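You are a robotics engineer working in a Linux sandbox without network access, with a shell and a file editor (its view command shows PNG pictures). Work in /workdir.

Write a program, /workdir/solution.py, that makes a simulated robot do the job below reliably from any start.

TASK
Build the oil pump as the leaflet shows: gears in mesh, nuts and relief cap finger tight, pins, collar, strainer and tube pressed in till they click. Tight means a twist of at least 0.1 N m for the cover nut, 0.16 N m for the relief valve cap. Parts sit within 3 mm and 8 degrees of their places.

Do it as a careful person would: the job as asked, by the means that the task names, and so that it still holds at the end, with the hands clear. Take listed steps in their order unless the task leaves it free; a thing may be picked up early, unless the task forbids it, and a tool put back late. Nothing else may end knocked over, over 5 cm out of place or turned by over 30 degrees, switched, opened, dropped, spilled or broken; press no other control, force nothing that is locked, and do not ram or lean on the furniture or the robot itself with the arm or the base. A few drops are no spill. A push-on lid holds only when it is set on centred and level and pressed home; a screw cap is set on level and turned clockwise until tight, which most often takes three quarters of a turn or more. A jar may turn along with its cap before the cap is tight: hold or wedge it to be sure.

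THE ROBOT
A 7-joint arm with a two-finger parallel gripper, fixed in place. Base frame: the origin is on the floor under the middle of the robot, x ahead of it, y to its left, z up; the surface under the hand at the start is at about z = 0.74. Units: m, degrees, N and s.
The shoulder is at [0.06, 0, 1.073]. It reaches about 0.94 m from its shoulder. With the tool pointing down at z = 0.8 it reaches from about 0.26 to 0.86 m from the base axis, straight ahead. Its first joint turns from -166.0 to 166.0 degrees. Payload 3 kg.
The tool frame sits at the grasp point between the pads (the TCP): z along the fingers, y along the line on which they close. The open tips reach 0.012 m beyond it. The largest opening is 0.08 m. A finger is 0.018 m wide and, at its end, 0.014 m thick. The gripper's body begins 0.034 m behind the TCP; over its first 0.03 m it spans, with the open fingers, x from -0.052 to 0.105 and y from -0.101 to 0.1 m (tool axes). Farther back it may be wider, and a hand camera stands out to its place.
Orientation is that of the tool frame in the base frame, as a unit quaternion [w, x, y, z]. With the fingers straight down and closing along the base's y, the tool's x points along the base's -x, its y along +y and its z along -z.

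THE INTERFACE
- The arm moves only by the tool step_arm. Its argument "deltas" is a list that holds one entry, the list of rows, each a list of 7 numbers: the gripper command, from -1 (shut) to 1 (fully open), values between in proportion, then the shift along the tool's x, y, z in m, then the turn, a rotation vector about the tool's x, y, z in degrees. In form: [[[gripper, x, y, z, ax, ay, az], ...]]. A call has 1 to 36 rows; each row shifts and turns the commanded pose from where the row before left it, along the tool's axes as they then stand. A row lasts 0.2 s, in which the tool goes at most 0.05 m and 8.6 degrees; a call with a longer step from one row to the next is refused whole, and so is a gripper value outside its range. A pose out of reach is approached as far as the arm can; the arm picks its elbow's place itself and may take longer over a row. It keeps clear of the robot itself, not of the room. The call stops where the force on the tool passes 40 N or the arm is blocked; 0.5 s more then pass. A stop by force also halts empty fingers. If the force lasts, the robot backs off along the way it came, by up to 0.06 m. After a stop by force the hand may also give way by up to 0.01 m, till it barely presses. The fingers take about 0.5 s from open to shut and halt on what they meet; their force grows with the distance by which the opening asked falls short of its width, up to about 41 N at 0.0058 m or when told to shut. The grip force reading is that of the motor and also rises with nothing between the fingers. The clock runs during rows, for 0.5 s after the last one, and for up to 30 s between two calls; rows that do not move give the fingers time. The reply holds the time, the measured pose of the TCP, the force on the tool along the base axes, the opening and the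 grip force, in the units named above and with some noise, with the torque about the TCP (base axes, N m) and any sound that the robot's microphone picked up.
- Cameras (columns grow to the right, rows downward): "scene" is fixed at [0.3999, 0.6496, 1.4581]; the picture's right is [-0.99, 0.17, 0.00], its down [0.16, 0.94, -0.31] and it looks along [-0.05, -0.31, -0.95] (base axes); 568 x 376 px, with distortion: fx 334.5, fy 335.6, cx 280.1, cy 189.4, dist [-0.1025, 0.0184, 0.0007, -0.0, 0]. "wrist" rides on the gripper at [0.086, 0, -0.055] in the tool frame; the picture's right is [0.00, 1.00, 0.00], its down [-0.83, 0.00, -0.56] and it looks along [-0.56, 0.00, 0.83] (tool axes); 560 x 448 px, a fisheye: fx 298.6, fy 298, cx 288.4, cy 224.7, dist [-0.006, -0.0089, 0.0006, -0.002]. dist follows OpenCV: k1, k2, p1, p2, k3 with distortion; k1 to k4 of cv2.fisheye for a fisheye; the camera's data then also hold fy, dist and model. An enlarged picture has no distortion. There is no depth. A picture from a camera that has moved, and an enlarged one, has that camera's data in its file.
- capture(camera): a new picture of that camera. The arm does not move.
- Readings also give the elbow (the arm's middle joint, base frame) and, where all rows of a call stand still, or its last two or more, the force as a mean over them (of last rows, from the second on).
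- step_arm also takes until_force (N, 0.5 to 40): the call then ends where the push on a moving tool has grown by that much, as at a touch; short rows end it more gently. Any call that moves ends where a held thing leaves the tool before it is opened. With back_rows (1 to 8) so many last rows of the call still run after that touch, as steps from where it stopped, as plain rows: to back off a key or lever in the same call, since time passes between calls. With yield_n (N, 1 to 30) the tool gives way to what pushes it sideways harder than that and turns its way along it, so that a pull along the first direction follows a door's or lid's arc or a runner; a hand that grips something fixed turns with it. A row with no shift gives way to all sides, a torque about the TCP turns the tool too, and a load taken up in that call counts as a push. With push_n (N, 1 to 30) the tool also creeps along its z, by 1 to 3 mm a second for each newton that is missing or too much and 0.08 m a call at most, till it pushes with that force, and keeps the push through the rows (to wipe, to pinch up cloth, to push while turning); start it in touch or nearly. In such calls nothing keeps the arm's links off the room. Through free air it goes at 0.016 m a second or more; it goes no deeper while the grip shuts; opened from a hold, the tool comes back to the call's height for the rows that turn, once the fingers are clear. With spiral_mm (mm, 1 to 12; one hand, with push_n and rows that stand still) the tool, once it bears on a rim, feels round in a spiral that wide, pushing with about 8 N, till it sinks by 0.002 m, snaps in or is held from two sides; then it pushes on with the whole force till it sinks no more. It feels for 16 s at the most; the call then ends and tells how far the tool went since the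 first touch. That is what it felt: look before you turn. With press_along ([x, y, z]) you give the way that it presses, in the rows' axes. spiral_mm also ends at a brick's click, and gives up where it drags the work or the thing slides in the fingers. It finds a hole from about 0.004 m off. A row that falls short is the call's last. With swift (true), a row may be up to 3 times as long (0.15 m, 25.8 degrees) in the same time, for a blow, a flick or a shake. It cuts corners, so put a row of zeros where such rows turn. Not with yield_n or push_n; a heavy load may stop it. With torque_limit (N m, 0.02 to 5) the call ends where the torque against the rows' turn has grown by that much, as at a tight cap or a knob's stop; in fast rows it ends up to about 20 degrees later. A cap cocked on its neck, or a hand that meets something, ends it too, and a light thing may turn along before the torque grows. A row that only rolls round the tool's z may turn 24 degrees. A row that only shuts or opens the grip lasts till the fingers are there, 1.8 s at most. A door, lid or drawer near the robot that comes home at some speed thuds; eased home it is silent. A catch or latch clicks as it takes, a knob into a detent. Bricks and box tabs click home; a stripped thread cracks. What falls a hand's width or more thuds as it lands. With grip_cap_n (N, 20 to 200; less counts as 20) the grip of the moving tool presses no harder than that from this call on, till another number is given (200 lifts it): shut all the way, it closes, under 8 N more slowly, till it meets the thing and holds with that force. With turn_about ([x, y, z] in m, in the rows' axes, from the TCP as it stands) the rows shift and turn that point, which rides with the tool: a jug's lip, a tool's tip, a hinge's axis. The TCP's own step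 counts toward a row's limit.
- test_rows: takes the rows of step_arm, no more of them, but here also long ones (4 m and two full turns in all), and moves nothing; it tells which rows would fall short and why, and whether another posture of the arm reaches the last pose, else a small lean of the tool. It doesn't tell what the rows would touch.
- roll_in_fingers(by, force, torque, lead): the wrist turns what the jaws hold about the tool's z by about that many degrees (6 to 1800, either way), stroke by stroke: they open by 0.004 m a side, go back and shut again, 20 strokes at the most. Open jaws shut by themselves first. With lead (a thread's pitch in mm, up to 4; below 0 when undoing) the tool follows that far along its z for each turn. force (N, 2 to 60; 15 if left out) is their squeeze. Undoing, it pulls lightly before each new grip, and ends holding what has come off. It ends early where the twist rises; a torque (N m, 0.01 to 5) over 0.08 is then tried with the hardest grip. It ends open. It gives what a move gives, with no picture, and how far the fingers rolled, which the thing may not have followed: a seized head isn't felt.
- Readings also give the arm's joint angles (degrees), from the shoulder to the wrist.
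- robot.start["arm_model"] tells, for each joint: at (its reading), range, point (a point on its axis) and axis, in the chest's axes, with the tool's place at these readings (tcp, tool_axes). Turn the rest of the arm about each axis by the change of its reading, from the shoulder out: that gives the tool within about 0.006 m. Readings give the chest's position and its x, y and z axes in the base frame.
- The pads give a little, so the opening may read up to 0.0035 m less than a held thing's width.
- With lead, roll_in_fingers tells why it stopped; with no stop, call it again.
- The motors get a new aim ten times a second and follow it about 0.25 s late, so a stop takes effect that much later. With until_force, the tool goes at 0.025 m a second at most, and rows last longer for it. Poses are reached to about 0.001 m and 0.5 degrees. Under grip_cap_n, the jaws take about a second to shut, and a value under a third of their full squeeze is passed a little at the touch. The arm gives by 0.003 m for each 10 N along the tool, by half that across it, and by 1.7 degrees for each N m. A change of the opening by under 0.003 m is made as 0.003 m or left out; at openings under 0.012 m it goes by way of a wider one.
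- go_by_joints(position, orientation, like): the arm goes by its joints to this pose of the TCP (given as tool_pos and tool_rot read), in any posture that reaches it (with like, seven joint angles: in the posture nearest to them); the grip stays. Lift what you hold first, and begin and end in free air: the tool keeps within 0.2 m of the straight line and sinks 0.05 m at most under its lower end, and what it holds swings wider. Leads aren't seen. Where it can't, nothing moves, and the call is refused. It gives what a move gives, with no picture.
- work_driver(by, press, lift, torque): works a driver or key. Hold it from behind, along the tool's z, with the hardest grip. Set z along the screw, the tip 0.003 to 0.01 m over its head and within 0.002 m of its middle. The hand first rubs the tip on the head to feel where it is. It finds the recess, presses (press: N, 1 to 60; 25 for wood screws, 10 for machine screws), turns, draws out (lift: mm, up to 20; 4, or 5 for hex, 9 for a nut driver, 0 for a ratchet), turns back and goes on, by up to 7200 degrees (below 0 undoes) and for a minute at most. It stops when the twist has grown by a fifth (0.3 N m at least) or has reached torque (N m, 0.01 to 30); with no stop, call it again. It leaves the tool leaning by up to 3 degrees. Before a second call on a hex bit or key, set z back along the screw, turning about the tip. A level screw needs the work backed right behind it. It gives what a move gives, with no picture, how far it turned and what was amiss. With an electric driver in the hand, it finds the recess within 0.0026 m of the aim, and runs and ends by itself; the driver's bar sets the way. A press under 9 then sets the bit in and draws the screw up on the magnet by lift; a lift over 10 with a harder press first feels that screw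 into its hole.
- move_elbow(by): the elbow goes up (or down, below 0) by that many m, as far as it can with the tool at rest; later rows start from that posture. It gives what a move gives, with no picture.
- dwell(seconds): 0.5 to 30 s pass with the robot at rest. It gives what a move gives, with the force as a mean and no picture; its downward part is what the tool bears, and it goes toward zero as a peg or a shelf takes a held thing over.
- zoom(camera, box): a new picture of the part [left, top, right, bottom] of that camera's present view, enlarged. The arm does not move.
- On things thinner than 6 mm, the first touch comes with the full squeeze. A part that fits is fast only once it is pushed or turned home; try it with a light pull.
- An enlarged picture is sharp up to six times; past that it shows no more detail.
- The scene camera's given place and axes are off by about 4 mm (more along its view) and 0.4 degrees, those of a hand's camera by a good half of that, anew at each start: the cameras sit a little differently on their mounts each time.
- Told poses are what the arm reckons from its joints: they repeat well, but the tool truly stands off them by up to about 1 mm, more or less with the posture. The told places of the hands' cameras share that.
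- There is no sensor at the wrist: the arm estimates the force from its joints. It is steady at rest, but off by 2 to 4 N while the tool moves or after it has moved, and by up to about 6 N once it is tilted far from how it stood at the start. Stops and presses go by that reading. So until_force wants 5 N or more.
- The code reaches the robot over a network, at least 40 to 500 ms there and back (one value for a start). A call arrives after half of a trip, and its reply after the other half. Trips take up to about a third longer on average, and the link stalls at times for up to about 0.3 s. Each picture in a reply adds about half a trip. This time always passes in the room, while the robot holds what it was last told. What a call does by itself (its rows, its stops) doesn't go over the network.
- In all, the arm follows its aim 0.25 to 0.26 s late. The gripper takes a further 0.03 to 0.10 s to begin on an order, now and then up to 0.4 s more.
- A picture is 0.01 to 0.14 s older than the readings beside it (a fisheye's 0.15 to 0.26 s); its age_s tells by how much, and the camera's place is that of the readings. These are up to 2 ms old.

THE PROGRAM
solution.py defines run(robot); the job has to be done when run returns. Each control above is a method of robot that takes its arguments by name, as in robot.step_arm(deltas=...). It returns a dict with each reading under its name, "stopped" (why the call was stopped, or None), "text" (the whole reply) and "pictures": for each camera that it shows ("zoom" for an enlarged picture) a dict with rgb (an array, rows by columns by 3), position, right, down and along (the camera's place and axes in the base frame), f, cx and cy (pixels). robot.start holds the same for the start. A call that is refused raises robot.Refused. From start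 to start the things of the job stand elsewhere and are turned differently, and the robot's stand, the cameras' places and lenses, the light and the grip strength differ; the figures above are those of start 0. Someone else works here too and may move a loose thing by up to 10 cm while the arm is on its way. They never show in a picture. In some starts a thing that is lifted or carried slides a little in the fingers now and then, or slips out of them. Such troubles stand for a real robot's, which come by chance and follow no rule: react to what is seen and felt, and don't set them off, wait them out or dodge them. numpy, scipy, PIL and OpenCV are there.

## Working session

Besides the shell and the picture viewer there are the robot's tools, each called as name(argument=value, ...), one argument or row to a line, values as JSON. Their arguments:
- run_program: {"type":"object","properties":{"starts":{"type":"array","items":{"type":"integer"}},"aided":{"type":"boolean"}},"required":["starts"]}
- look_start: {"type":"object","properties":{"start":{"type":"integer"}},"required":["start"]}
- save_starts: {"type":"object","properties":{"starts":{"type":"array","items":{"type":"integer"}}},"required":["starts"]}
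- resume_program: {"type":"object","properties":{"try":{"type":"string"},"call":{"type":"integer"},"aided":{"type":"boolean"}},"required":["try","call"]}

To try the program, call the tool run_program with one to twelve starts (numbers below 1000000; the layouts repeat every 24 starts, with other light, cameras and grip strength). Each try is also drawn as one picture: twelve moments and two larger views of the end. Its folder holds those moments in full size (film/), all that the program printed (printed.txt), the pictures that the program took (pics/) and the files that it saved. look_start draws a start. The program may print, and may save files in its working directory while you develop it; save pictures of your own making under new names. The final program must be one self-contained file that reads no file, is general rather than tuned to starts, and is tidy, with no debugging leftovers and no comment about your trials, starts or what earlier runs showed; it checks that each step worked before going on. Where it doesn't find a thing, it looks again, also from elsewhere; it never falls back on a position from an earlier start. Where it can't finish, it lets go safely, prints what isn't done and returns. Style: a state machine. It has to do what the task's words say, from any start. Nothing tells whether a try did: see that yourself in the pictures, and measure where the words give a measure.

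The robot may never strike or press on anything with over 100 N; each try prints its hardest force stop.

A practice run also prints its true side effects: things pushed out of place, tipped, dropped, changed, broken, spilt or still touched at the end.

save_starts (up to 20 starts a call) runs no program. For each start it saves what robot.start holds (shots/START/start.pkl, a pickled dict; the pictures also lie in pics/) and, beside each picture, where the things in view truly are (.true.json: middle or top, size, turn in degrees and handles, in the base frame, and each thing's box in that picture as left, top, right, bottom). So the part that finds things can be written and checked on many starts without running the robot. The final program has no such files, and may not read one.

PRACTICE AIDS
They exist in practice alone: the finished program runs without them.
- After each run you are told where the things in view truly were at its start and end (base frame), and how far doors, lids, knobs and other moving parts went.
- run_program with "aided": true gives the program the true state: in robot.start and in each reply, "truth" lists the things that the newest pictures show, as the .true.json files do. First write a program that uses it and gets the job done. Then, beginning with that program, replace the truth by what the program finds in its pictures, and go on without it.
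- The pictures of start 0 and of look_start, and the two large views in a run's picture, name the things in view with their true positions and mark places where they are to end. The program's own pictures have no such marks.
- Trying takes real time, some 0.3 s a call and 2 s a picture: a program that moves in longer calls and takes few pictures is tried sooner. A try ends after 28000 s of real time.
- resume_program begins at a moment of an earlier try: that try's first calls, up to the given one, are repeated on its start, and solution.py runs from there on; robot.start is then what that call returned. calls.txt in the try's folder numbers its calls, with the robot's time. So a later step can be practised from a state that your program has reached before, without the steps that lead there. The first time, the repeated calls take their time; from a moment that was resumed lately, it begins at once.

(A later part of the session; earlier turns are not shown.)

```bash
cd /workdir; wc -l dev/src/*.py; cat dev/build.sh
```

```text
    75 dev/src/00_head.py
   164 dev/src/10_shape.py
   106 dev/src/20_models.py
    42 dev/src/25_seats.py
   295 dev/src/30_view.py
   380 dev/src/35_find.py
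   197 dev/src/40_arm.py
    96 dev/src/45_space.py
   330 dev/src/50_plan.py
   209 dev/src/55_scene.py
   112 dev/src/57_hand.py
   134 dev/src/58_fit.py
   242 dev/src/60_job.py
  2382 total
#!/bin/bash
# usage: dev/build.sh [extra files...]  -> solution.py
cd /workdir
cat dev/src/*.py "$@" > solution.py
python3 -c "import ast;ast.parse(open('solution.py').read())" && wc -l solution.py
```

```bash
cd /workdir; cat dev/src/00_head.py dev/src/10_shape.py dev/src/20_models.py dev/src/25_seats.py
```

```text
"""Builds the gear oil pump of the leaflet. Lengths are in mm, angles in degrees, forces in N."""
import copy
import itertools
from collections import Counter
from dataclasses import dataclass, field
from enum import Enum
from functools import cached_property

import cv2
import numpy as np
from scipy.optimize import linear_sum_assignment
from scipy.spatial.transform import Rotation

# ---------------------------------------------------------------- poses (4 x 4 matrices)

X, Y, Z = np.eye(3)


def unit(v):
    return v / np.maximum(np.linalg.norm(v, axis=-1, keepdims=True), 1e-12)


def pose(rotation=np.eye(3), position=(0, 0, 0)):
    T = np.eye(4)
    T[:3, :3], T[:3, 3] = rotation, position
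    return T


def shift(x=0.0, y=0.0, z=0.0):
    return pose(position=(x, y, z))


def turn(axis, degrees):
    return pose(cv2.Rodrigues(np.radians(degrees) * np.asarray(axis, float))[0])


def inverse(T):
    return pose(T[:3, :3].T, -T[:3, :3].T @ T[:3, 3])


def apply(T, points):
    return np.asarray(points, float) @ T[:3, :3].T + T[:3, 3]


def rotation_vector(R):
    return Rotation.from_matrix(R[:3, :3]).as_rotvec(degrees=True)


def angle_between(a, b):
    return np.degrees(np.arctan2(np.linalg.norm(np.cross(a, b)), np.dot(a, b)))


def swing(a, b):
    """The smallest rotation that takes direction a to direction b."""
    axis = np.cross(a, b)
    if np.linalg.norm(axis) < 1e-9:
        axis = np.cross(a, X if abs(a[0]) < 0.9 else Y)
    return turn(unit(axis), angle_between(a, b))


def about(point, rotation):
    return shift(*point) @ rotation @ shift(*-np.asarray(point))


def wrap(angle, period=360.0):
    return (angle + period / 2) % period - period / 2


def heading(v):
    return np.degrees(np.arctan2(v[1], v[0]))


def level(degrees):
    return np.array([np.cos(np.radians(degrees)), np.sin(np.radians(degrees)), 0.0])


# ---------------------------------------------------------------- shapes

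@dataclass
class Solid:
    """A convex outline swept along z; the profile lists (outward offset, height) from the bottom up."""
    outline: np.ndarray
    outward: np.ndarray
    profile: list
    hole: bool = False

    def ring(self, offset):
        return self.outline + offset * self.outward

    def vertices(self):
        return np.stack([np.c_[self.ring(o), np.full(len(self.outline), z)] for o, z in self.profile])


def circle_points(degrees):
    return np.c_[np.cos(np.radians(degrees)), np.sin(np.radians(degrees))]


def lathe(profile, at=(0, 0), hole=False):
    return Solid(np.tile(np.array(at, float), (48, 1)), circle_points(np.arange(48) * 7.5), profile, hole)


def rod(radius, bottom, top, at=(0, 0), chamfer=0.0):
    if not chamfer:
        return lathe([(radius, bottom), (radius, top)], at)
    return lathe([(radius - chamfer, bottom), (radius, bottom + chamfer),
                  (radius, top - chamfer), (radius - chamfer, top)], at)


def bore(radius, bottom, top, at=(0, 0)):
    return lathe([(radius, bottom), (radius, top)], at, hole=True)


def slab(length, width, corner, bottom, top):
    centres = np.array([[1, 1], [-1, 1], [-1, -1], [1, -1]]) * [length / 2 - corner, width / 2 - corner]
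    angles = np.concatenate([90 * k + np.linspace(0, 90, 7) for k in range(4)])
    return Solid(np.repeat(centres, 7, axis=0), circle_points(angles), [(corner, bottom), (corner, top)])


def prism(outline, bottom, top, hole=False):
    outline = np.array(outline, float)
    return Solid(outline, np.zeros_like(outline), [(0, bottom), (0, top)], hole)


def block(x0, x1, y0, y1, bottom, top, hole=False):
    return prism([(x0, y0), (x1, y0), (x1, y1), (x0, y1)], bottom, top, hole)


def hexagon(across_flats, bottom, top):
    return prism(circle_points(30 + 60 * np.arange(6)) * across_flats / np.sqrt(3), bottom, top)


def toothed(teeth, flank, bottom, top, phase=0.0):
    """A wheel with a tooth at the phase angle; the flank lists (radius, half width) from root to tip."""
    tooth = np.array([(r, -w) for r, w in flank] + [(r, w) for r, w in flank[::-1]])
    outlines = [tooth @ turn(Z, phase + 360 / teeth * k)[:2, :2].T for k in range(teeth)]
    return [prism(outline, bottom, top) for outline in [np.vstack([o[[0, -1]] for o in outlines]), *outlines]]


class Shape:
    """A rigid thing: its volume as voxels and its edges as sample points with both face normals."""

    def __init__(self, solids, spacing=1.5, voxel=0.5):
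        corners = np.vstack([s.vertices().reshape(-1, 3) for s in solids if not s.hole])
        self.solids, self.corners, self.voxel = solids, corners, voxel
        self.low, self.high = corners.min(0), corners.max(0)
        self.centre = (self.low + self.high) / 2
        self.radius = np.linalg.norm(corners - self.centre, axis=1).max()
        self._fill_voxels()
        points, tangents, first, second = map(np.vstack, zip(*(self._edge_samples(s, spacing) for s in solids)))
        outward = unit(first + second)
        real = ~self.contains(points + 1.6 * voxel * outward) & self.contains(points - 1.6 * voxel * outward)
        real &= ~(self.contains(points + 2 * voxel * (first - second)) | self.contains(points + 2 * voxel * (second - first))
                  ) | (np.sum(first * second, axis=1) > 0.5)
        self.points, self.tangents, self.outward = points[real], tangents[real], outward[real]
        self.first, self.second = first[real], second[real]
        self.sharp = np.sum(self.first * self.second, axis=1) < np.cos(np.radians(35))
        rings = [s.vertices()[:, ::2 if len(s.outline) > 30 else 1] for s in solids if not s.hole]
        pieces = [V[k:k + 2].reshape(-1, 3) for V in rings for k in range(len(V) - 1)]
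        self.piece_points, self.piece_ends = np.vstack(pieces), np.cumsum([len(piece) for piece in pieces])[:-1]
        self.skin = self._skin(2 * spacing + 0.6)
        self.hull = np.vstack([self.piece_points, self.skin[::max(1, len(self.skin) // 500)]])
        self.weight_point = self.origin + voxel * (np.argwhere(self.grid[::2, ::2, ::2]).mean(0)[::-1] * 2 + 0.5)

    @cached_property
    def fine_skin(self):
        return self._skin(max(1.0, 1.5 * self.voxel))

    def detail(self, at, radius):
        """The same shape with only those edges that lie within the radius of an upright line."""
        part, keep = copy.copy(self), np.linalg.norm(self.points[:, :2] - at, axis=1) < radius
        for name in ('points', 'tangents', 'outward', 'first', 'second', 'sharp'):
            setattr(part, name, getattr(self, name)[keep])
        return part

    def _fill_voxels(self):
        self.origin = self.low - 2 * self.voxel
        size = np.ceil((self.high - self.origin) / self.voxel).astype(int) + 3
        self.grid = np.zeros(size[::-1], np.uint8)
        heights = self.origin[2] + self.voxel * (np.arange(size[2]) + 0.5)
        for solid in self.solids:
            offsets, levels = np.array(solid.profile, float).T
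            for k in np.flatnonzero((heights > levels[0]) & (heights < levels[-1])):
                ring = (solid.ring(np.interp(heights[k], levels, offsets)) - self.origin[:2]) / self.voxel - 0.5
                cv2.fillPoly(self.grid[k], [np.round(ring * 16).astype(np.int32)], int(not solid.hole), shift=4)

    @staticmethod
    def _edge_samples(solid, spacing):
        V = solid.vertices()
        ahead = np.roll(V, -1, axis=1)
        walls = unit(np.cross(ahead[:-1] - V[1:], ahead[1:] - V[:-1])) * (-1 if solid.hole else 1)
        caps = np.broadcast_to(Z, V[:1].shape)
        faces = np.concatenate([-caps, walls, caps])
        rings = (V, ahead, faces[:-1], faces[1:])
        meridians = (V[:-1], V[1:], np.roll(walls, 1, axis=1), walls)
        start, end, first, second = (np.vstack([a.reshape(-1, 3), b.reshape(-1, 3)]) for a, b in zip(rings, meridians))
        length = np.linalg.norm(end - start, axis=1)
        total = np.cumsum(length)
        along = np.arange(spacing / 2, total[-1], spacing)
        k = np.searchsorted(total, along)
        tangent = unit(end[k] - start[k])
        return end[k] - tangent * (total[k] - along)[:, None], tangent, first[k], second[k]

    def contains(self, points):
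        index = np.clip(((points - self.origin) / self.voxel).astype(int), 0, np.array(self.grid.shape[::-1]) - 1)
        return self.grid[index[..., 2], index[..., 1], index[..., 0]] > 0

    def hides(self, points, eye):
        """Which of the points the shape hides from the eye; all in the shape's own frame."""
        rays = eye - points
        rays[np.abs(rays) < 1e-9] = 1e-9
        a, b = (self.low - points) / rays, (self.high - points) / rays
        enter = np.maximum(np.minimum(a, b).max(1), 0)
        leave = np.minimum(np.maximum(a, b).min(1), 1)
        crossing = np.flatnonzero(leave > enter)
        steps = enter[crossing, None] + (leave - enter)[crossing, None] * np.linspace(0.1, 1, 28) ** 2
        hidden = np.zeros(len(points), bool)
        hidden[crossing] = self.contains(points[crossing, None] + steps[..., None] * rays[crossing, None]).any(1)
        return hidden

    def visible_edges(self, eye):
        """Indices of the creases and outline points that show from the eye."""
        rays = eye - self.points
        a, b = np.einsum('ij,ij->i', rays, self.first) > 0, np.einsum('ij,ij->i', rays, self.second) > 0
        index = np.flatnonzero((a != b) | (a & self.sharp))
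        index = index[~self.hides(self.points[index] + 1.6 * self.voxel * self.outward[index], eye)]
        return index, (a != b)[index]

    def _skin(self, spacing):
        """Points on the surface, about that far apart."""
        z, y, x = np.nonzero(self.grid)
        solid = self.grid
        inner = (solid[z - 1, y, x] & solid[z + 1, y, x] & solid[z, y - 1, x] & solid[z, y + 1, x]
                 & solid[z, y, x - 1] & solid[z, y, x + 1])
        points = self.origin + self.voxel * (np.c_[x, y, z][inner == 0] + 0.5)
        cells = np.floor((points - self.centre) / spacing).astype(int)
        order = np.argsort(-np.linalg.norm(points - self.centre, axis=1))
        _, first = np.unique(cells[order] @ [1, 1000, 1000000], return_index=True)
        return points[order[first]]


# ---------------------------------------------------------------- the kit

# Places in the body's frame: origin on the table under the gear housing, x along it, relief valve at -x, +y.
FACE, FLOOR, STUD_TOP, NECK_TOP = 43.2, 18.0, 69.0, 57.0
DOWELS = [(55, 0), (-55, 0)]
STUDS = [(52, 30), (-52, -30), (-52, 30), (52, -30)]
IDLER, DRIVE = (20, 0), (-20, 0)
RELIEF, OUTLET, INLET = (-25, 68), (25, 68), (0, -66)
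GEAR_FLANK = [(14.65, 1.95), (18.5, 2.85), (21.5, 2.3), (23.85, 0.9)]
SQUARE = np.array([[1, 1], [-1, 1], [-1, -1], [1, -1]], float)
BOARD = 8.0
PAD_GAP = 40.0  # the opening at which the pads are looked at


def socket(at, outside, inside, top):
    return [rod(outside, BOARD, top, at), bore(inside, BOARD, top, at)]


SOCKETS = {
    'board A': [*socket((-77.8, 71.8), 11.9, 6.8, 18), *socket((0, 71.8), 11.9, 6.8, 20),
                *socket((77.8, 71.8), 11.9, 6.8, 18), *socket((0, 0), 12.8, 8.1, 16),
                *socket((25, -71.8), 10.8, 6, 14.2), *socket((-45, -71.8), 10.8, 6, 14.2)],
    'board B': [*socket((-78.4, 36.3), 14.8, 10.1, 23.3), *socket((0, 36.3), 12.7, 8.0, 23.3)],
}
SOLIDS = {
    'body': [slab(132.1, 86.4, 14.4, 0, FACE), slab(175.6, 29.5, 7, 0, 7.9), block(-27, 27, 40, 56, 0, 30),
             bore(4.2, 0, 7.9, (78, 0)), bore(4.2, 0, 7.9, (-78, 0)),
             block(-5, 5, -17.5, 17.5, FLOOR, FACE, hole=True),
             *[bore(5.9, 30, FACE, at) for at in DOWELS],
             *[bore(24.3, FLOOR, FACE, at) for at in (IDLER, DRIVE)],
             *[bore(7.0, 4, FLOOR, at) for at in (IDLER, DRIVE)],
             *[lathe([(3.9, FACE), (3.9, 67.4), (2.7, 68.6)], at) for at in STUDS],
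             rod(18.05, 0, 47.1, RELIEF), rod(11.8, 47.1, NECK_TOP, RELIEF), bore(7.9, 12, NECK_TOP, RELIEF),
             rod(16.05, 0, FACE, OUTLET), bore(8.0, 26, FACE, OUTLET),
             rod(18.0, 0, 43.0, INLET), bore(10.05, 26, 43.0, INLET)],
    'pin': [rod(6.0, 0, 22, chamfer=1.3)],
    'spindle': [rod(7.0, 0, 50, chamfer=1.3)],
    'idler gear': [*toothed(10, GEAR_FLANK, 0.3, 24.7), bore(7.15, 0.3, 24.7)],
    'drive gear': [rod(7, 0, 10.4), *toothed(10, GEAR_FLANK, 10.4, 34.6), rod(7, 34.6, 63), block(-5, 5, -5, 5, 63, 79),
                   lathe([(4, 79), (4, 88.9), (3, 89.9)])],
    'square': [block(-5, 5, -5, 5, 63, 79), lathe([(4, 79), (4, 88.9), (3, 89.9)])],
    'cover': [slab(131.9, 86, 14.2, 0.3, 9.3), slab(68.4, 27.9, 12.9, 9.3, 25.4), bore(7.1, 0.3, 25.4, DRIVE),
              *[bore(6.15, 0.3, 9.3, at) for at in DOWELS], *[bore(4.35, 0.3, 9.3, at) for at in STUDS]],
    'nut': [rod(9.05, 0.5, 1.7), hexagon(13, 1.7, 11.9), bore(4.2, 0.5, 11.9)],
    'plunger': [lathe([(5, 0), (8, 3), (8, 8), (7, 8.9), (8, 9.8), (8, 21.2), (7.2, 22)])],
    'spring': [rod(6.9, 0.5, 29.4), bore(4.7, 0.5, 29.4)],
    'cap': [hexagon(30, 0, 21.1), lathe([(13.6, 21.1), (10, 24.1)]), bore(12, 0, 16)],
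    'sprocket': [*toothed(18, [(22.0, 2.64), (26.9, 1.02)], 0, 6, -1.3), lathe([(14.1, 6), (14.1, 16.1), (13.2, 17)]),
                 Solid(0 * SQUARE, SQUARE, [(5.25, 0), (5.25, 16.1), (6.1, 17)], hole=True)],
    'collar': [rod(11.0, 0, 12, chamfer=0.7), bore(4.3, 0, 12)],
    'tube': [lathe([(7, 0), (8, 1), (8, 16)]), rod(12, 16, 20), rod(9, 20, 60), rod(10, 51, 53), bore(6.5, 58, 60)],
    'strainer': [lathe([(9, 0), (10, 1), (10, 15.2)]), rod(14, 15.2, 18.4),
                 lathe([(10, 18.4), (10, 53.6), (28, 70.6), (28, 81.8)])],
    'board A': [block(-119.2, 119.2, -109, 109, 0, BOARD), *SOCKETS['board A']],
    'board B': [block(-123.5, 123.5, -78.7, 78.7, 0, BOARD), *SOCKETS['board B']],
    'label': [block(-37, 37, 0, 19, BOARD - 1, BOARD)],
    'leaflet': [block(-210, 210, 0, 297, -4, 0)],
    'pads': [block(-9.2, 8.4, y, y + 9.5, -6.1, 10.4) for y in (-PAD_GAP / 2 - 9.5, PAD_GAP / 2)],
    'finger': [block(-9.5, 9, -0.3, 15, -6.5, 11), block(-10, 10, 9, 22, -14, -6.5), block(-11, 11, 11, 28, -37, -14)],
    'palm': [block(-23, 23, -101, 101, -75, -35.5)],
}
COARSE = {'body': (1.5, 0.6), 'cover': (1.2, 0.5), 'board A': (2.5, 1.0), 'board B': (2.5, 1.0), 'leaflet': (6, 2.0),
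          'label': (3, 1.0),
          'palm': (6, 2.0), 'finger': (1.0, 0.5), 'pads': (0.5, 0.25)}
SHAPES = {name: Shape(solids, *COARSE.get(name, (0.7, 0.4))) for name, solids in SOLIDS.items()}

# Turns after which a part looks nearly the same, and the detail that tells them apart.
TWINS = {'cover': (SHAPES['cover'].detail(DRIVE, 8), [turn(Z, 0), turn(Z, 180)]),
         'sprocket': (SHAPES['sprocket'].detail((0, 0), 9), [turn(Z, 20 * k) for k in range(9)]),
         'plunger': (SHAPES['plunger'], [turn(X, 0), about((0, 0, 11), turn(X, 180))])}


@dataclass
class Kind:
    """How a kind of thing looks and lies."""
    colour: str
    shade: tuple = (-9, 9)      # range of its log brightness over the mat's
    period: float = 0           # the turn about its axis after which it looks the same; 0 if round
    tilts: tuple = (0,)         # angles between its axis and the vertical in which it may rest
    reversible: bool = False    # whether both ends are alike


STEEL, BLACK = (-0.45, 9), (-9, -0.4)
PARTS = {
    'pin': Kind('black', BLACK, 0, (0, 90), True),
    'spindle': Kind('grey', STEEL, 0, (0, 90), True),
    'idler gear': Kind('grey', STEEL, 36, (0, 90), True),
    'drive gear': Kind('grey', STEEL, 36, (0, 90, 108)),
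    'cover': Kind('grey', STEEL, 360),
    'nut': Kind('gold', period=60, tilts=(0, 100, 180)),
    'plunger': Kind('grey', STEEL, 0, (0, 90, 180)),
    'spring': Kind('green', tilts=(0, 90), reversible=True),
    'cap': Kind('gold', period=60, tilts=(0, 90, 180)),
    'sprocket': Kind('black', BLACK, 20, (0, 180)),
    'collar': Kind('grey', STEEL, 0, (0, 90), True),
    'tube': Kind('copper', tilts=(0, 93)),
    'strainer': Kind('grey', STEEL, 0, (60, 76, 180)),
}
BOARDS = {'board A': Kind('brown', period=360), 'board B': Kind('brown', period=360)}
KINDS = {**PARTS, **BOARDS, 'body': Kind('grey', period=360), 'leaflet': Kind('white', period=360, tilts=(60,))}

# Hues as logs of red over green and of blue over green, taken from the mat's.
HUES = {'mat': (0, 0), 'grey': (0.24, 0.14), 'brown': (0.55, -0.04), 'gold': (0.45, -0.55), 'copper': (0.72, -0.36),
        'green': (-0.42, -0.3), 'blue': (0.05, 0.5)}
AKIN = {'black': 'grey'}  # a highlight on a black part looks grey


@dataclass
class Thread:
    pitch: float
    torque: float   # in N m, with a margin over what counts as tight
    grip: float     # height of the TCP over the part's foot while it is turned


@dataclass
class Seat:
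    """A step of the leaflet: the part, and where and how it goes in. Heights are its origin's in the body's frame."""
    name: str
    at: tuple
    home: float
    entry: float    # where it first meets its hole or its stud
    held_to: float  # how far down it has to be brought, at the least, before the hand may let go
    bite: float     # how much of it the pads take
    clicks: bool = False
    thread: Thread = None
    hidden: bool = False

    @property
    def spare(self):
        return self.held_to - self.home


SEATS = [
    *[Seat('pin', at, 34, FACE, 38, 10, clicks=True) for at in DOWELS],
    Seat('spindle', IDLER, 6, FLOOR, 10, 12, clicks=True),
    Seat('idler gear', IDLER, FLOOR, 56, 34, 9),
    Seat('drive gear', DRIVE, 7.7, 33, 10, 21),
    Seat('cover', (0, 0), 43.8, 98, 45, 11),
    *[Seat('nut', at, 53.8, STUD_TOP, 60.5, 9, thread=Thread(1.25, 0.15, 15)) for at in STUDS],
    Seat('plunger', RELIEF, 14, NECK_TOP, 50, 10, hidden=True),
    Seat('spring', RELIEF, 36, NECK_TOP, 48, 11),
    Seat('cap', RELIEF, 47.5, 66, 53.3, 14, thread=Thread(1.5, 0.25, 21)),
    Seat('sprocket', DRIVE, 71.2, 98, 74, 9.5),
    Seat('collar', DRIVE, 88, 98, 90, 9, clicks=True),
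    Seat('tube', OUTLET, 28, FACE, 31, 18, clicks=True),
    Seat('strainer', INLET, 28, FACE, 31, 14, clicks=True),
]
```

```bash
cd /workdir; cat dev/src/30_view.py
```

```text
# ---------------------------------------------------------------- pictures and edge fitting

@dataclass
class Camera:
    """The wrist camera's told mount on the tool and the correction that calibration finds for it."""
    mount: np.ndarray
    correction: np.ndarray = field(default_factory=lambda: np.eye(4))
    mat: np.ndarray = None      # the mat's hue as this camera sees it


def told_camera_pose(picture):
    axes = np.column_stack([picture['right'], picture['down'], picture['along']])
    return pose(Rotation.from_matrix(axes).as_matrix(), 1000 * np.asarray(picture['position']))


class View:
    """An enlarged (distortion-free) wrist picture."""

    def __init__(self, picture, camera, opening=80.0):
        self.camera, self.opening = camera, opening
        self.told = told_camera_pose(picture)
        self.f, self.centre = picture['f'], np.array([picture['cx'], picture['cy']])
        self.rgb = picture['rgb']
        self.size = np.array(self.rgb.shape[1::-1])
        self.logs = np.log(cv2.GaussianBlur(self.rgb.astype(np.float32), (0, 0), 0.8) + 25)
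        self._responses = {}
        self._sort_colours()

    def _sort_colours(self):
        """Labels each pixel by its hue and measures its brightness, both against the mat's."""
        red, green, blue = np.moveaxis(cv2.GaussianBlur(np.log(self.rgb.astype(np.float32) + 6), (0, 0), 1.1), -1, 0)
        hue = np.dstack([red - green, blue - green])
        if self.camera.mat is None:
            self.camera.mat = np.median(hue[(hue[..., 0] < -0.15) & (hue[..., 1] < 0.08) & (green > 4)], axis=0)
        near = np.linalg.norm(hue - self.camera.mat, axis=-1) < 0.08
        enough = near.mean() > 0.05
        hue -= np.median(hue[near], axis=0) if enough else self.camera.mat
        self.shade = green - np.median(green[near] if enough else green)
        distances = [np.sum((hue - np.float32(h)) ** 2, axis=-1) for h in HUES.values()]
        self.colours = np.argmin(distances, axis=0).astype(np.uint8)

    def responses(self, slack):
        """For eight directions, how clear an edge (0 to 255) runs that way within slack pixels of each pixel."""
        if 0 not in self._responses:
            across, down = (cv2.Sobel(self.logs, cv2.CV_32F, *order, scale=0.25) for order in ((1, 0), (0, 1)))
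            steps = np.stack([edge_contrast(down * cos - across * sin) for cos, sin in circle_points(np.arange(8) * 22.5)])
            strength = np.maximum(steps - 1.5 * np.roll(steps, 4, axis=0), 0)
            self._responses[0] = (255 * strength / (strength + 0.1)).astype(np.uint8)
        if slack not in self._responses:
            near = np.ones((2 * slack + 1,) * 2, np.uint8)
            self._responses[slack] = np.stack([cv2.blur(cv2.dilate(r, near), (3, 3)) for r in self._responses[0]])
        return self._responses[slack]

    def shows(self, colour):
        if colour == 'white':
            return self.shows('grey') & (self.shade > 0.1)
        core = self.shows('grey') & (self.shade < -0.35) if colour == 'black' else self.colours == list(HUES).index(colour)
        if colour in ('black', 'copper'):  # blur gives their borders to other hues
            core = cv2.morphologyEx(core.astype(np.uint8), cv2.MORPH_OPEN, np.ones((3, 3), np.uint8))
            return grown(core, 1 if colour == 'black' else 2) > 0
        return core

    @property
    def pose(self):
        return self.told @ self.camera.correction

    @property
    def tool(self):
        return self.told @ inverse(self.camera.mount)

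    @property
    def eye(self):
        return self.pose[:3, 3]

    def project(self, points):
        local = apply(inverse(self.pose), points)
        return self.centre + self.f * local[..., :2] / np.maximum(local[..., 2:], 1.0)

    def on_plane(self, pixels, height):
        rays = np.c_[(np.atleast_2d(pixels) - self.centre) / self.f, np.ones(len(np.atleast_2d(pixels)))]
        rays = rays @ self.pose[:3, :3].T
        return self.eye + rays * ((height - self.eye[2]) / np.minimum(rays[:, 2], -1e-3))[:, None]

    def scale(self, point):
        """Pixels for each mm at the point."""
        return self.f / max((point - self.eye) @ self.pose[:3, 2], 1.0)

    def margin(self, point):
        """How far inside the picture the point lies, in mm."""
        pixel = self.project(point)
        return np.minimum(pixel, self.size - pixel).min() / self.scale(point)

    def sees(self, point, margin=0.0):
        return (point - self.eye) @ self.pose[:3, 2] > 20 and self.margin(point) > margin

    def inside(self, pixels, margin=3):
        return np.all((pixels >= margin) & (pixels < self.size - margin), axis=-1)

    def sample(self, image, pixels):
        pixels = pixels.astype(np.float32)
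        return cv2.remap(image, pixels[..., 0], pixels[..., 1], cv2.INTER_LINEAR, borderMode=cv2.BORDER_REPLICATE)


@dataclass
class Edges:
    """Edge points of a shape in one view, each with the picture's edge found next to it."""
    view: View
    index: np.ndarray
    points: np.ndarray
    normals: np.ndarray
    found: np.ndarray
    weight: np.ndarray
    outline: np.ndarray
    offset: np.ndarray


def find_edges(shape, T, view, reach, occluders=(), most=700):
    """Looks, within reach (mm) across each visible edge of the shape at pose T, for an edge in the picture."""
    eye = view.eye
    index, outline = shape.visible_edges(apply(inverse(T), eye))
    points = apply(T, shape.points[index])
    pixels = view.project(points)
    along = view.project(points + 0.1 * shape.tangents[index] @ T[:3, :3].T) - pixels
    scale = view.f / np.maximum((points - eye) @ view.pose[:3, 2], 1.0)
    keep = np.flatnonzero(view.inside(pixels) & (np.linalg.norm(along, axis=1) > 0.03 * scale))
    if len(keep) > most:
        keep = keep[np.linspace(0, len(keep) - 1, most).astype(int)]
    for other, U in occluders:
        back = inverse(U)
        keep = keep[~other.hides(apply(back, points[keep] + unit(eye - points[keep])), apply(back, eye))]
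    if len(keep) < 8:
        return None
    index, outline, pixels, scale, along = index[keep], outline[keep], pixels[keep], scale[keep], unit(along[keep])
    normals = along[:, ::-1] * [1, -1]

    span = max(reach * np.median(scale), 2.0)
    steps = np.arange(-np.ceil(span) - 2, np.ceil(span) + 3)
    line = pixels[:, None] + steps[None, :, None] * normals[:, None]
    ahead, behind = (view.sample(view.logs, line + side * along[:, None]) for side in (1.5, -1.5))
    profile = (ahead + behind) / 2
    across = edge_contrast(profile[:, 2:] - profile[:, :-2])
    strength = np.maximum(across - 0.7 * edge_contrast(ahead - behind)[:, 1:-1], 0)
    left, middle, right = across[:, :-2], across[:, 1:-1], across[:, 2:]
    clarity = strength[:, 1:-1] / (strength[:, 1:-1] + 0.08)
    merit = clarity * ((middle >= left) & (middle > right)) * np.exp(-0.5 * (steps[2:-2] / (0.7 * span)) ** 2)
    best = (np.arange(len(merit)), merit.argmax(1))
    bend = np.minimum(left[best] - 2 * middle[best] + right[best], -1e-6)
    offset = steps[2:-2][best[1]] + np.clip(0.5 * (left[best] - right[best]) / bend, -0.5, 0.5)
    weight = np.where(merit[best] > 0, np.clip((clarity[best] - 0.15) / 0.5, 0, 1), 0)
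    return Edges(view, index, shape.points[index], normals, pixels + offset[:, None] * normals, weight, outline,
                 offset / scale)


def edge_contrast(difference):
    """The size of a step in log colour; a change of hue counts more than one of brightness."""
    brightness = difference.mean(-1)
    return np.sqrt(brightness ** 2 + 3 * np.sum((difference - brightness[..., None]) ** 2, axis=-1))


def edge_equations(edges, T, pivot):
    """Residuals in mm and their derivatives by the thing's motion about the pivot and by the camera's own."""
    view = edges.view
    C = view.pose
    world = apply(T, edges.points)
    local = apply(inverse(C), world)
    flat = local[:, :2] / local[:, 2:]
    residual = np.sum((view.centre + view.f * flat - edges.found) * edges.normals, axis=1) * local[:, 2] / view.f
    slope = np.c_[edges.normals, -np.sum(flat * edges.normals, axis=1)]
    slope_world = slope @ C[:3, :3].T
    by_thing = np.c_[slope_world, np.radians(np.cross(world - pivot, slope_world))]
    by_camera = -np.c_[slope, np.radians(np.cross(local, slope))]
    return residual, by_thing, by_camera


def motion(step):
    return pose(cv2.Rodrigues(np.radians(step[3:6]))[0], step[:3])


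def robust_weights(edges, residual, reach):
    return edges.weight * np.where(edges.outline, 1.0, 0.6) / (1 + (residual / (0.3 * reach)) ** 2) ** 2


FREE = (30, 30, 30, 60, 60, 60)
RESTING = (30, 30, 0.001, 0.001, 0.001, 60)


def fit(shape, T, views, reaches=(3, 2, 1.2, 0.7, 0.5), freedom=FREE, axes=np.eye(3), occluders=lambda view: ()):
    """Moves the shape from pose T onto the pictures' edges.

    freedom tells how far it may go along and about the given axes (mm, degrees).
    """
    basis = np.kron(np.eye(2), axes)
    stiffness = basis @ np.diag(1 / np.array(freedom, float) ** 2) @ basis.T
    moved = np.zeros(6)
    for reach in reaches:
        sets = [e for e in (find_edges(shape, T, view, reach, occluders(view)) for view in views) if e]
        for _ in range(3):
            pivot = apply(T, shape.centre)
            H, g = stiffness.copy(), stiffness @ moved
            for edges in sets:
                residual, J, _ = edge_equations(edges, T, pivot)
                w = robust_weights(edges, residual, reach) / (0.3 + 0.3 * reach) ** 2
                H += J.T @ (w[:, None] * J)
                g += J.T @ (w * residual)
            step = -np.linalg.solve(H + np.diag([0.5, 0.5, 0.5, 0.02, 0.02, 0.02]), g)
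            moved += step
            T = about(pivot, motion(step)) @ T
    return T


def edge_support(shape, T, views, occluders=lambda view: ()):
    """The share of the shape's visible edges that the pictures bear out, 0 to 1."""
    shares = []
    for view in views:
        tolerance = max(0.45, 1.1 * np.linalg.norm(apply(T, shape.centre) - view.eye) / view.f)
        edges = find_edges(shape, T, view, 1.5 * tolerance, occluders(view))
        if edges:
            hit = edges.weight * np.exp(-0.5 * (edges.offset / tolerance) ** 4)
            shares.append(np.average(hit, weights=np.where(edges.outline, 1.0, 0.4)))
    return float(np.mean(shares)) if shares else 0.0



def search(shape, poses, views, slack=0.7, occluders=lambda view: ()):
    """Scores many poses, all near the first one, by the edges that the pictures show within slack (mm) of theirs."""
    poses, scores = np.asarray(poses), 0
    for view in views:
        edges = find_edges(shape, poses[0], view, 1, occluders(view), most=250)
        if edges is None:
            continue
        moved = inverse(view.pose) @ poses
        local = edges.points @ moved[:, :3, :3].transpose(0, 2, 1) + moved[:, None, :3, 3]
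        tangents = shape.tangents[edges.index] @ moved[:, :3, :3].transpose(0, 2, 1)
        flat = local[..., :2] / local[..., 2:]
        along = tangents[..., :2] - flat * tangents[..., 2:]
        bins = np.round(np.arctan2(along[..., 1], along[..., 0]) * 8 / np.pi).astype(int) % 8
        pixels = np.clip(np.round(view.centre + view.f * flat).astype(int), 0, view.size - 1)
        responses = view.responses(int(slack * view.scale(apply(poses[0], shape.centre))))
        scores = scores + responses[bins, pixels[..., 1], pixels[..., 0]] @ np.where(edges.outline, 1.0, 0.5) / 255
    return scores + np.zeros(len(poses))


def nearby(T, pivot, ranges, steps, axes=np.eye(3)):
    """Pose T, then a grid of poses around it: ranges and steps along and about the three axes (mm, degrees)."""
    ticks = [np.arange(-(r // s), r // s + 1) * s for r, s in zip(ranges, steps)]
    grid = np.stack(np.meshgrid(*ticks, indexing='ij'), -1).reshape(-1, 6)
    grid = grid[np.argsort(np.sum((grid / steps) ** 2, axis=1))]
    turns = Rotation.from_rotvec(grid[:, 3:] @ axes.T, degrees=True).as_matrix()
    poses = np.tile(np.eye(4), (len(grid), 1, 1))
    poses[:, :3, :3] = turns @ T[:3, :3]
    poses[:, :3, 3] = pivot + turns @ (T[:3, 3] - pivot) + grid[:, :3] @ axes.T
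    return poses


def relocate(shape, T, views, reach=6.0, spin=3.0, occluders=lambda view: ()):
    """The pose of a thing that rests level within reach (mm) and spin (degrees) of pose T."""
    step = max(1.0, reach / 7)
    poses = nearby(T, apply(T, shape.centre), (reach, reach, 0, 0, 0, spin), (step, step, 1, 1, 1, 60 * step / shape.radius))
    T = poses[search(shape, poses, views, step / 2, occluders).argmax()]
    return fit(shape, T, views, (1.5 * step, 1, 0.7, 0.5), RESTING, occluders=occluders)


def calibrate(camera, T, body_views, pad_view):
    """Corrects the camera from views of the body, at about pose T, and of the open pads; gives the body's pose."""
    body, pads = SHAPES['body'], SHAPES['pads']
    tried = nearby(pad_view.tool, pad_view.tool[:3, 3], (6, 6, 6, 0, 0, 0), [0.75] * 6, pad_view.tool[:3, :3])
    seen = tried[search(pads, tried, [pad_view], 0.4).argmax()]
    seen = fit(pads, seen, [pad_view], (1, 0.6, 0.4), (5, 5, 5, 0.01, 0.01, 0.01))
    camera.correction = shift(*(pad_view.tool[:3, 3] - seen[:3, 3]) @ pad_view.pose[:3, :3]) @ camera.correction
    T = relocate(body, T, body_views, 8, 4)

    # The unknowns: the body's motion, the camera's, and a small offset of each view's own.
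    sightings = [(body, view) for view in body_views] + [(pads, pad_view)]
    prior = 1 / np.r_[30, 30, 5, 0.1, 0.1, 30, [2.5] * 3, [0.3] * 3, [0.2] * 3 * len(sightings)] ** 2
    offsets = [relocate(body, T, [view], 4, 0)[:3, 3] - T[:3, 3] for view in body_views]
    moved = np.concatenate([np.zeros(12), *offsets, np.zeros(3)])
    for reach in (2, 1.5, 1, 0.7, 0.5, 0.5):
        H, g, pivot = np.diag(prior), prior * moved, apply(T, body.centre)
        for k, (shape, view) in enumerate(sightings):
            own = slice(12 + 3 * k, 15 + 3 * k)
            U = shift(*moved[own]) @ (T if shape is body else view.tool)
            edges = find_edges(shape, U, view, reach, most=1200)
            if edges:
                residual, by_thing, by_camera = edge_equations(edges, U, pivot)
                J = np.zeros((len(residual), len(prior)))
                J[:, :6], J[:, 6:12], J[:, own] = by_thing * (shape is body), by_camera, by_thing[:, :3]
                w = robust_weights(edges, residual, reach) / 0.7 ** 2
                H += J.T @ (w[:, None] * J)
                g += J.T @ (w * residual)
        step = -np.linalg.solve(H, g)
        moved += step
        T = about(pivot, motion(step[:6])) @ T
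        camera.correction = camera.correction @ motion(step[6:12])
    return T
```

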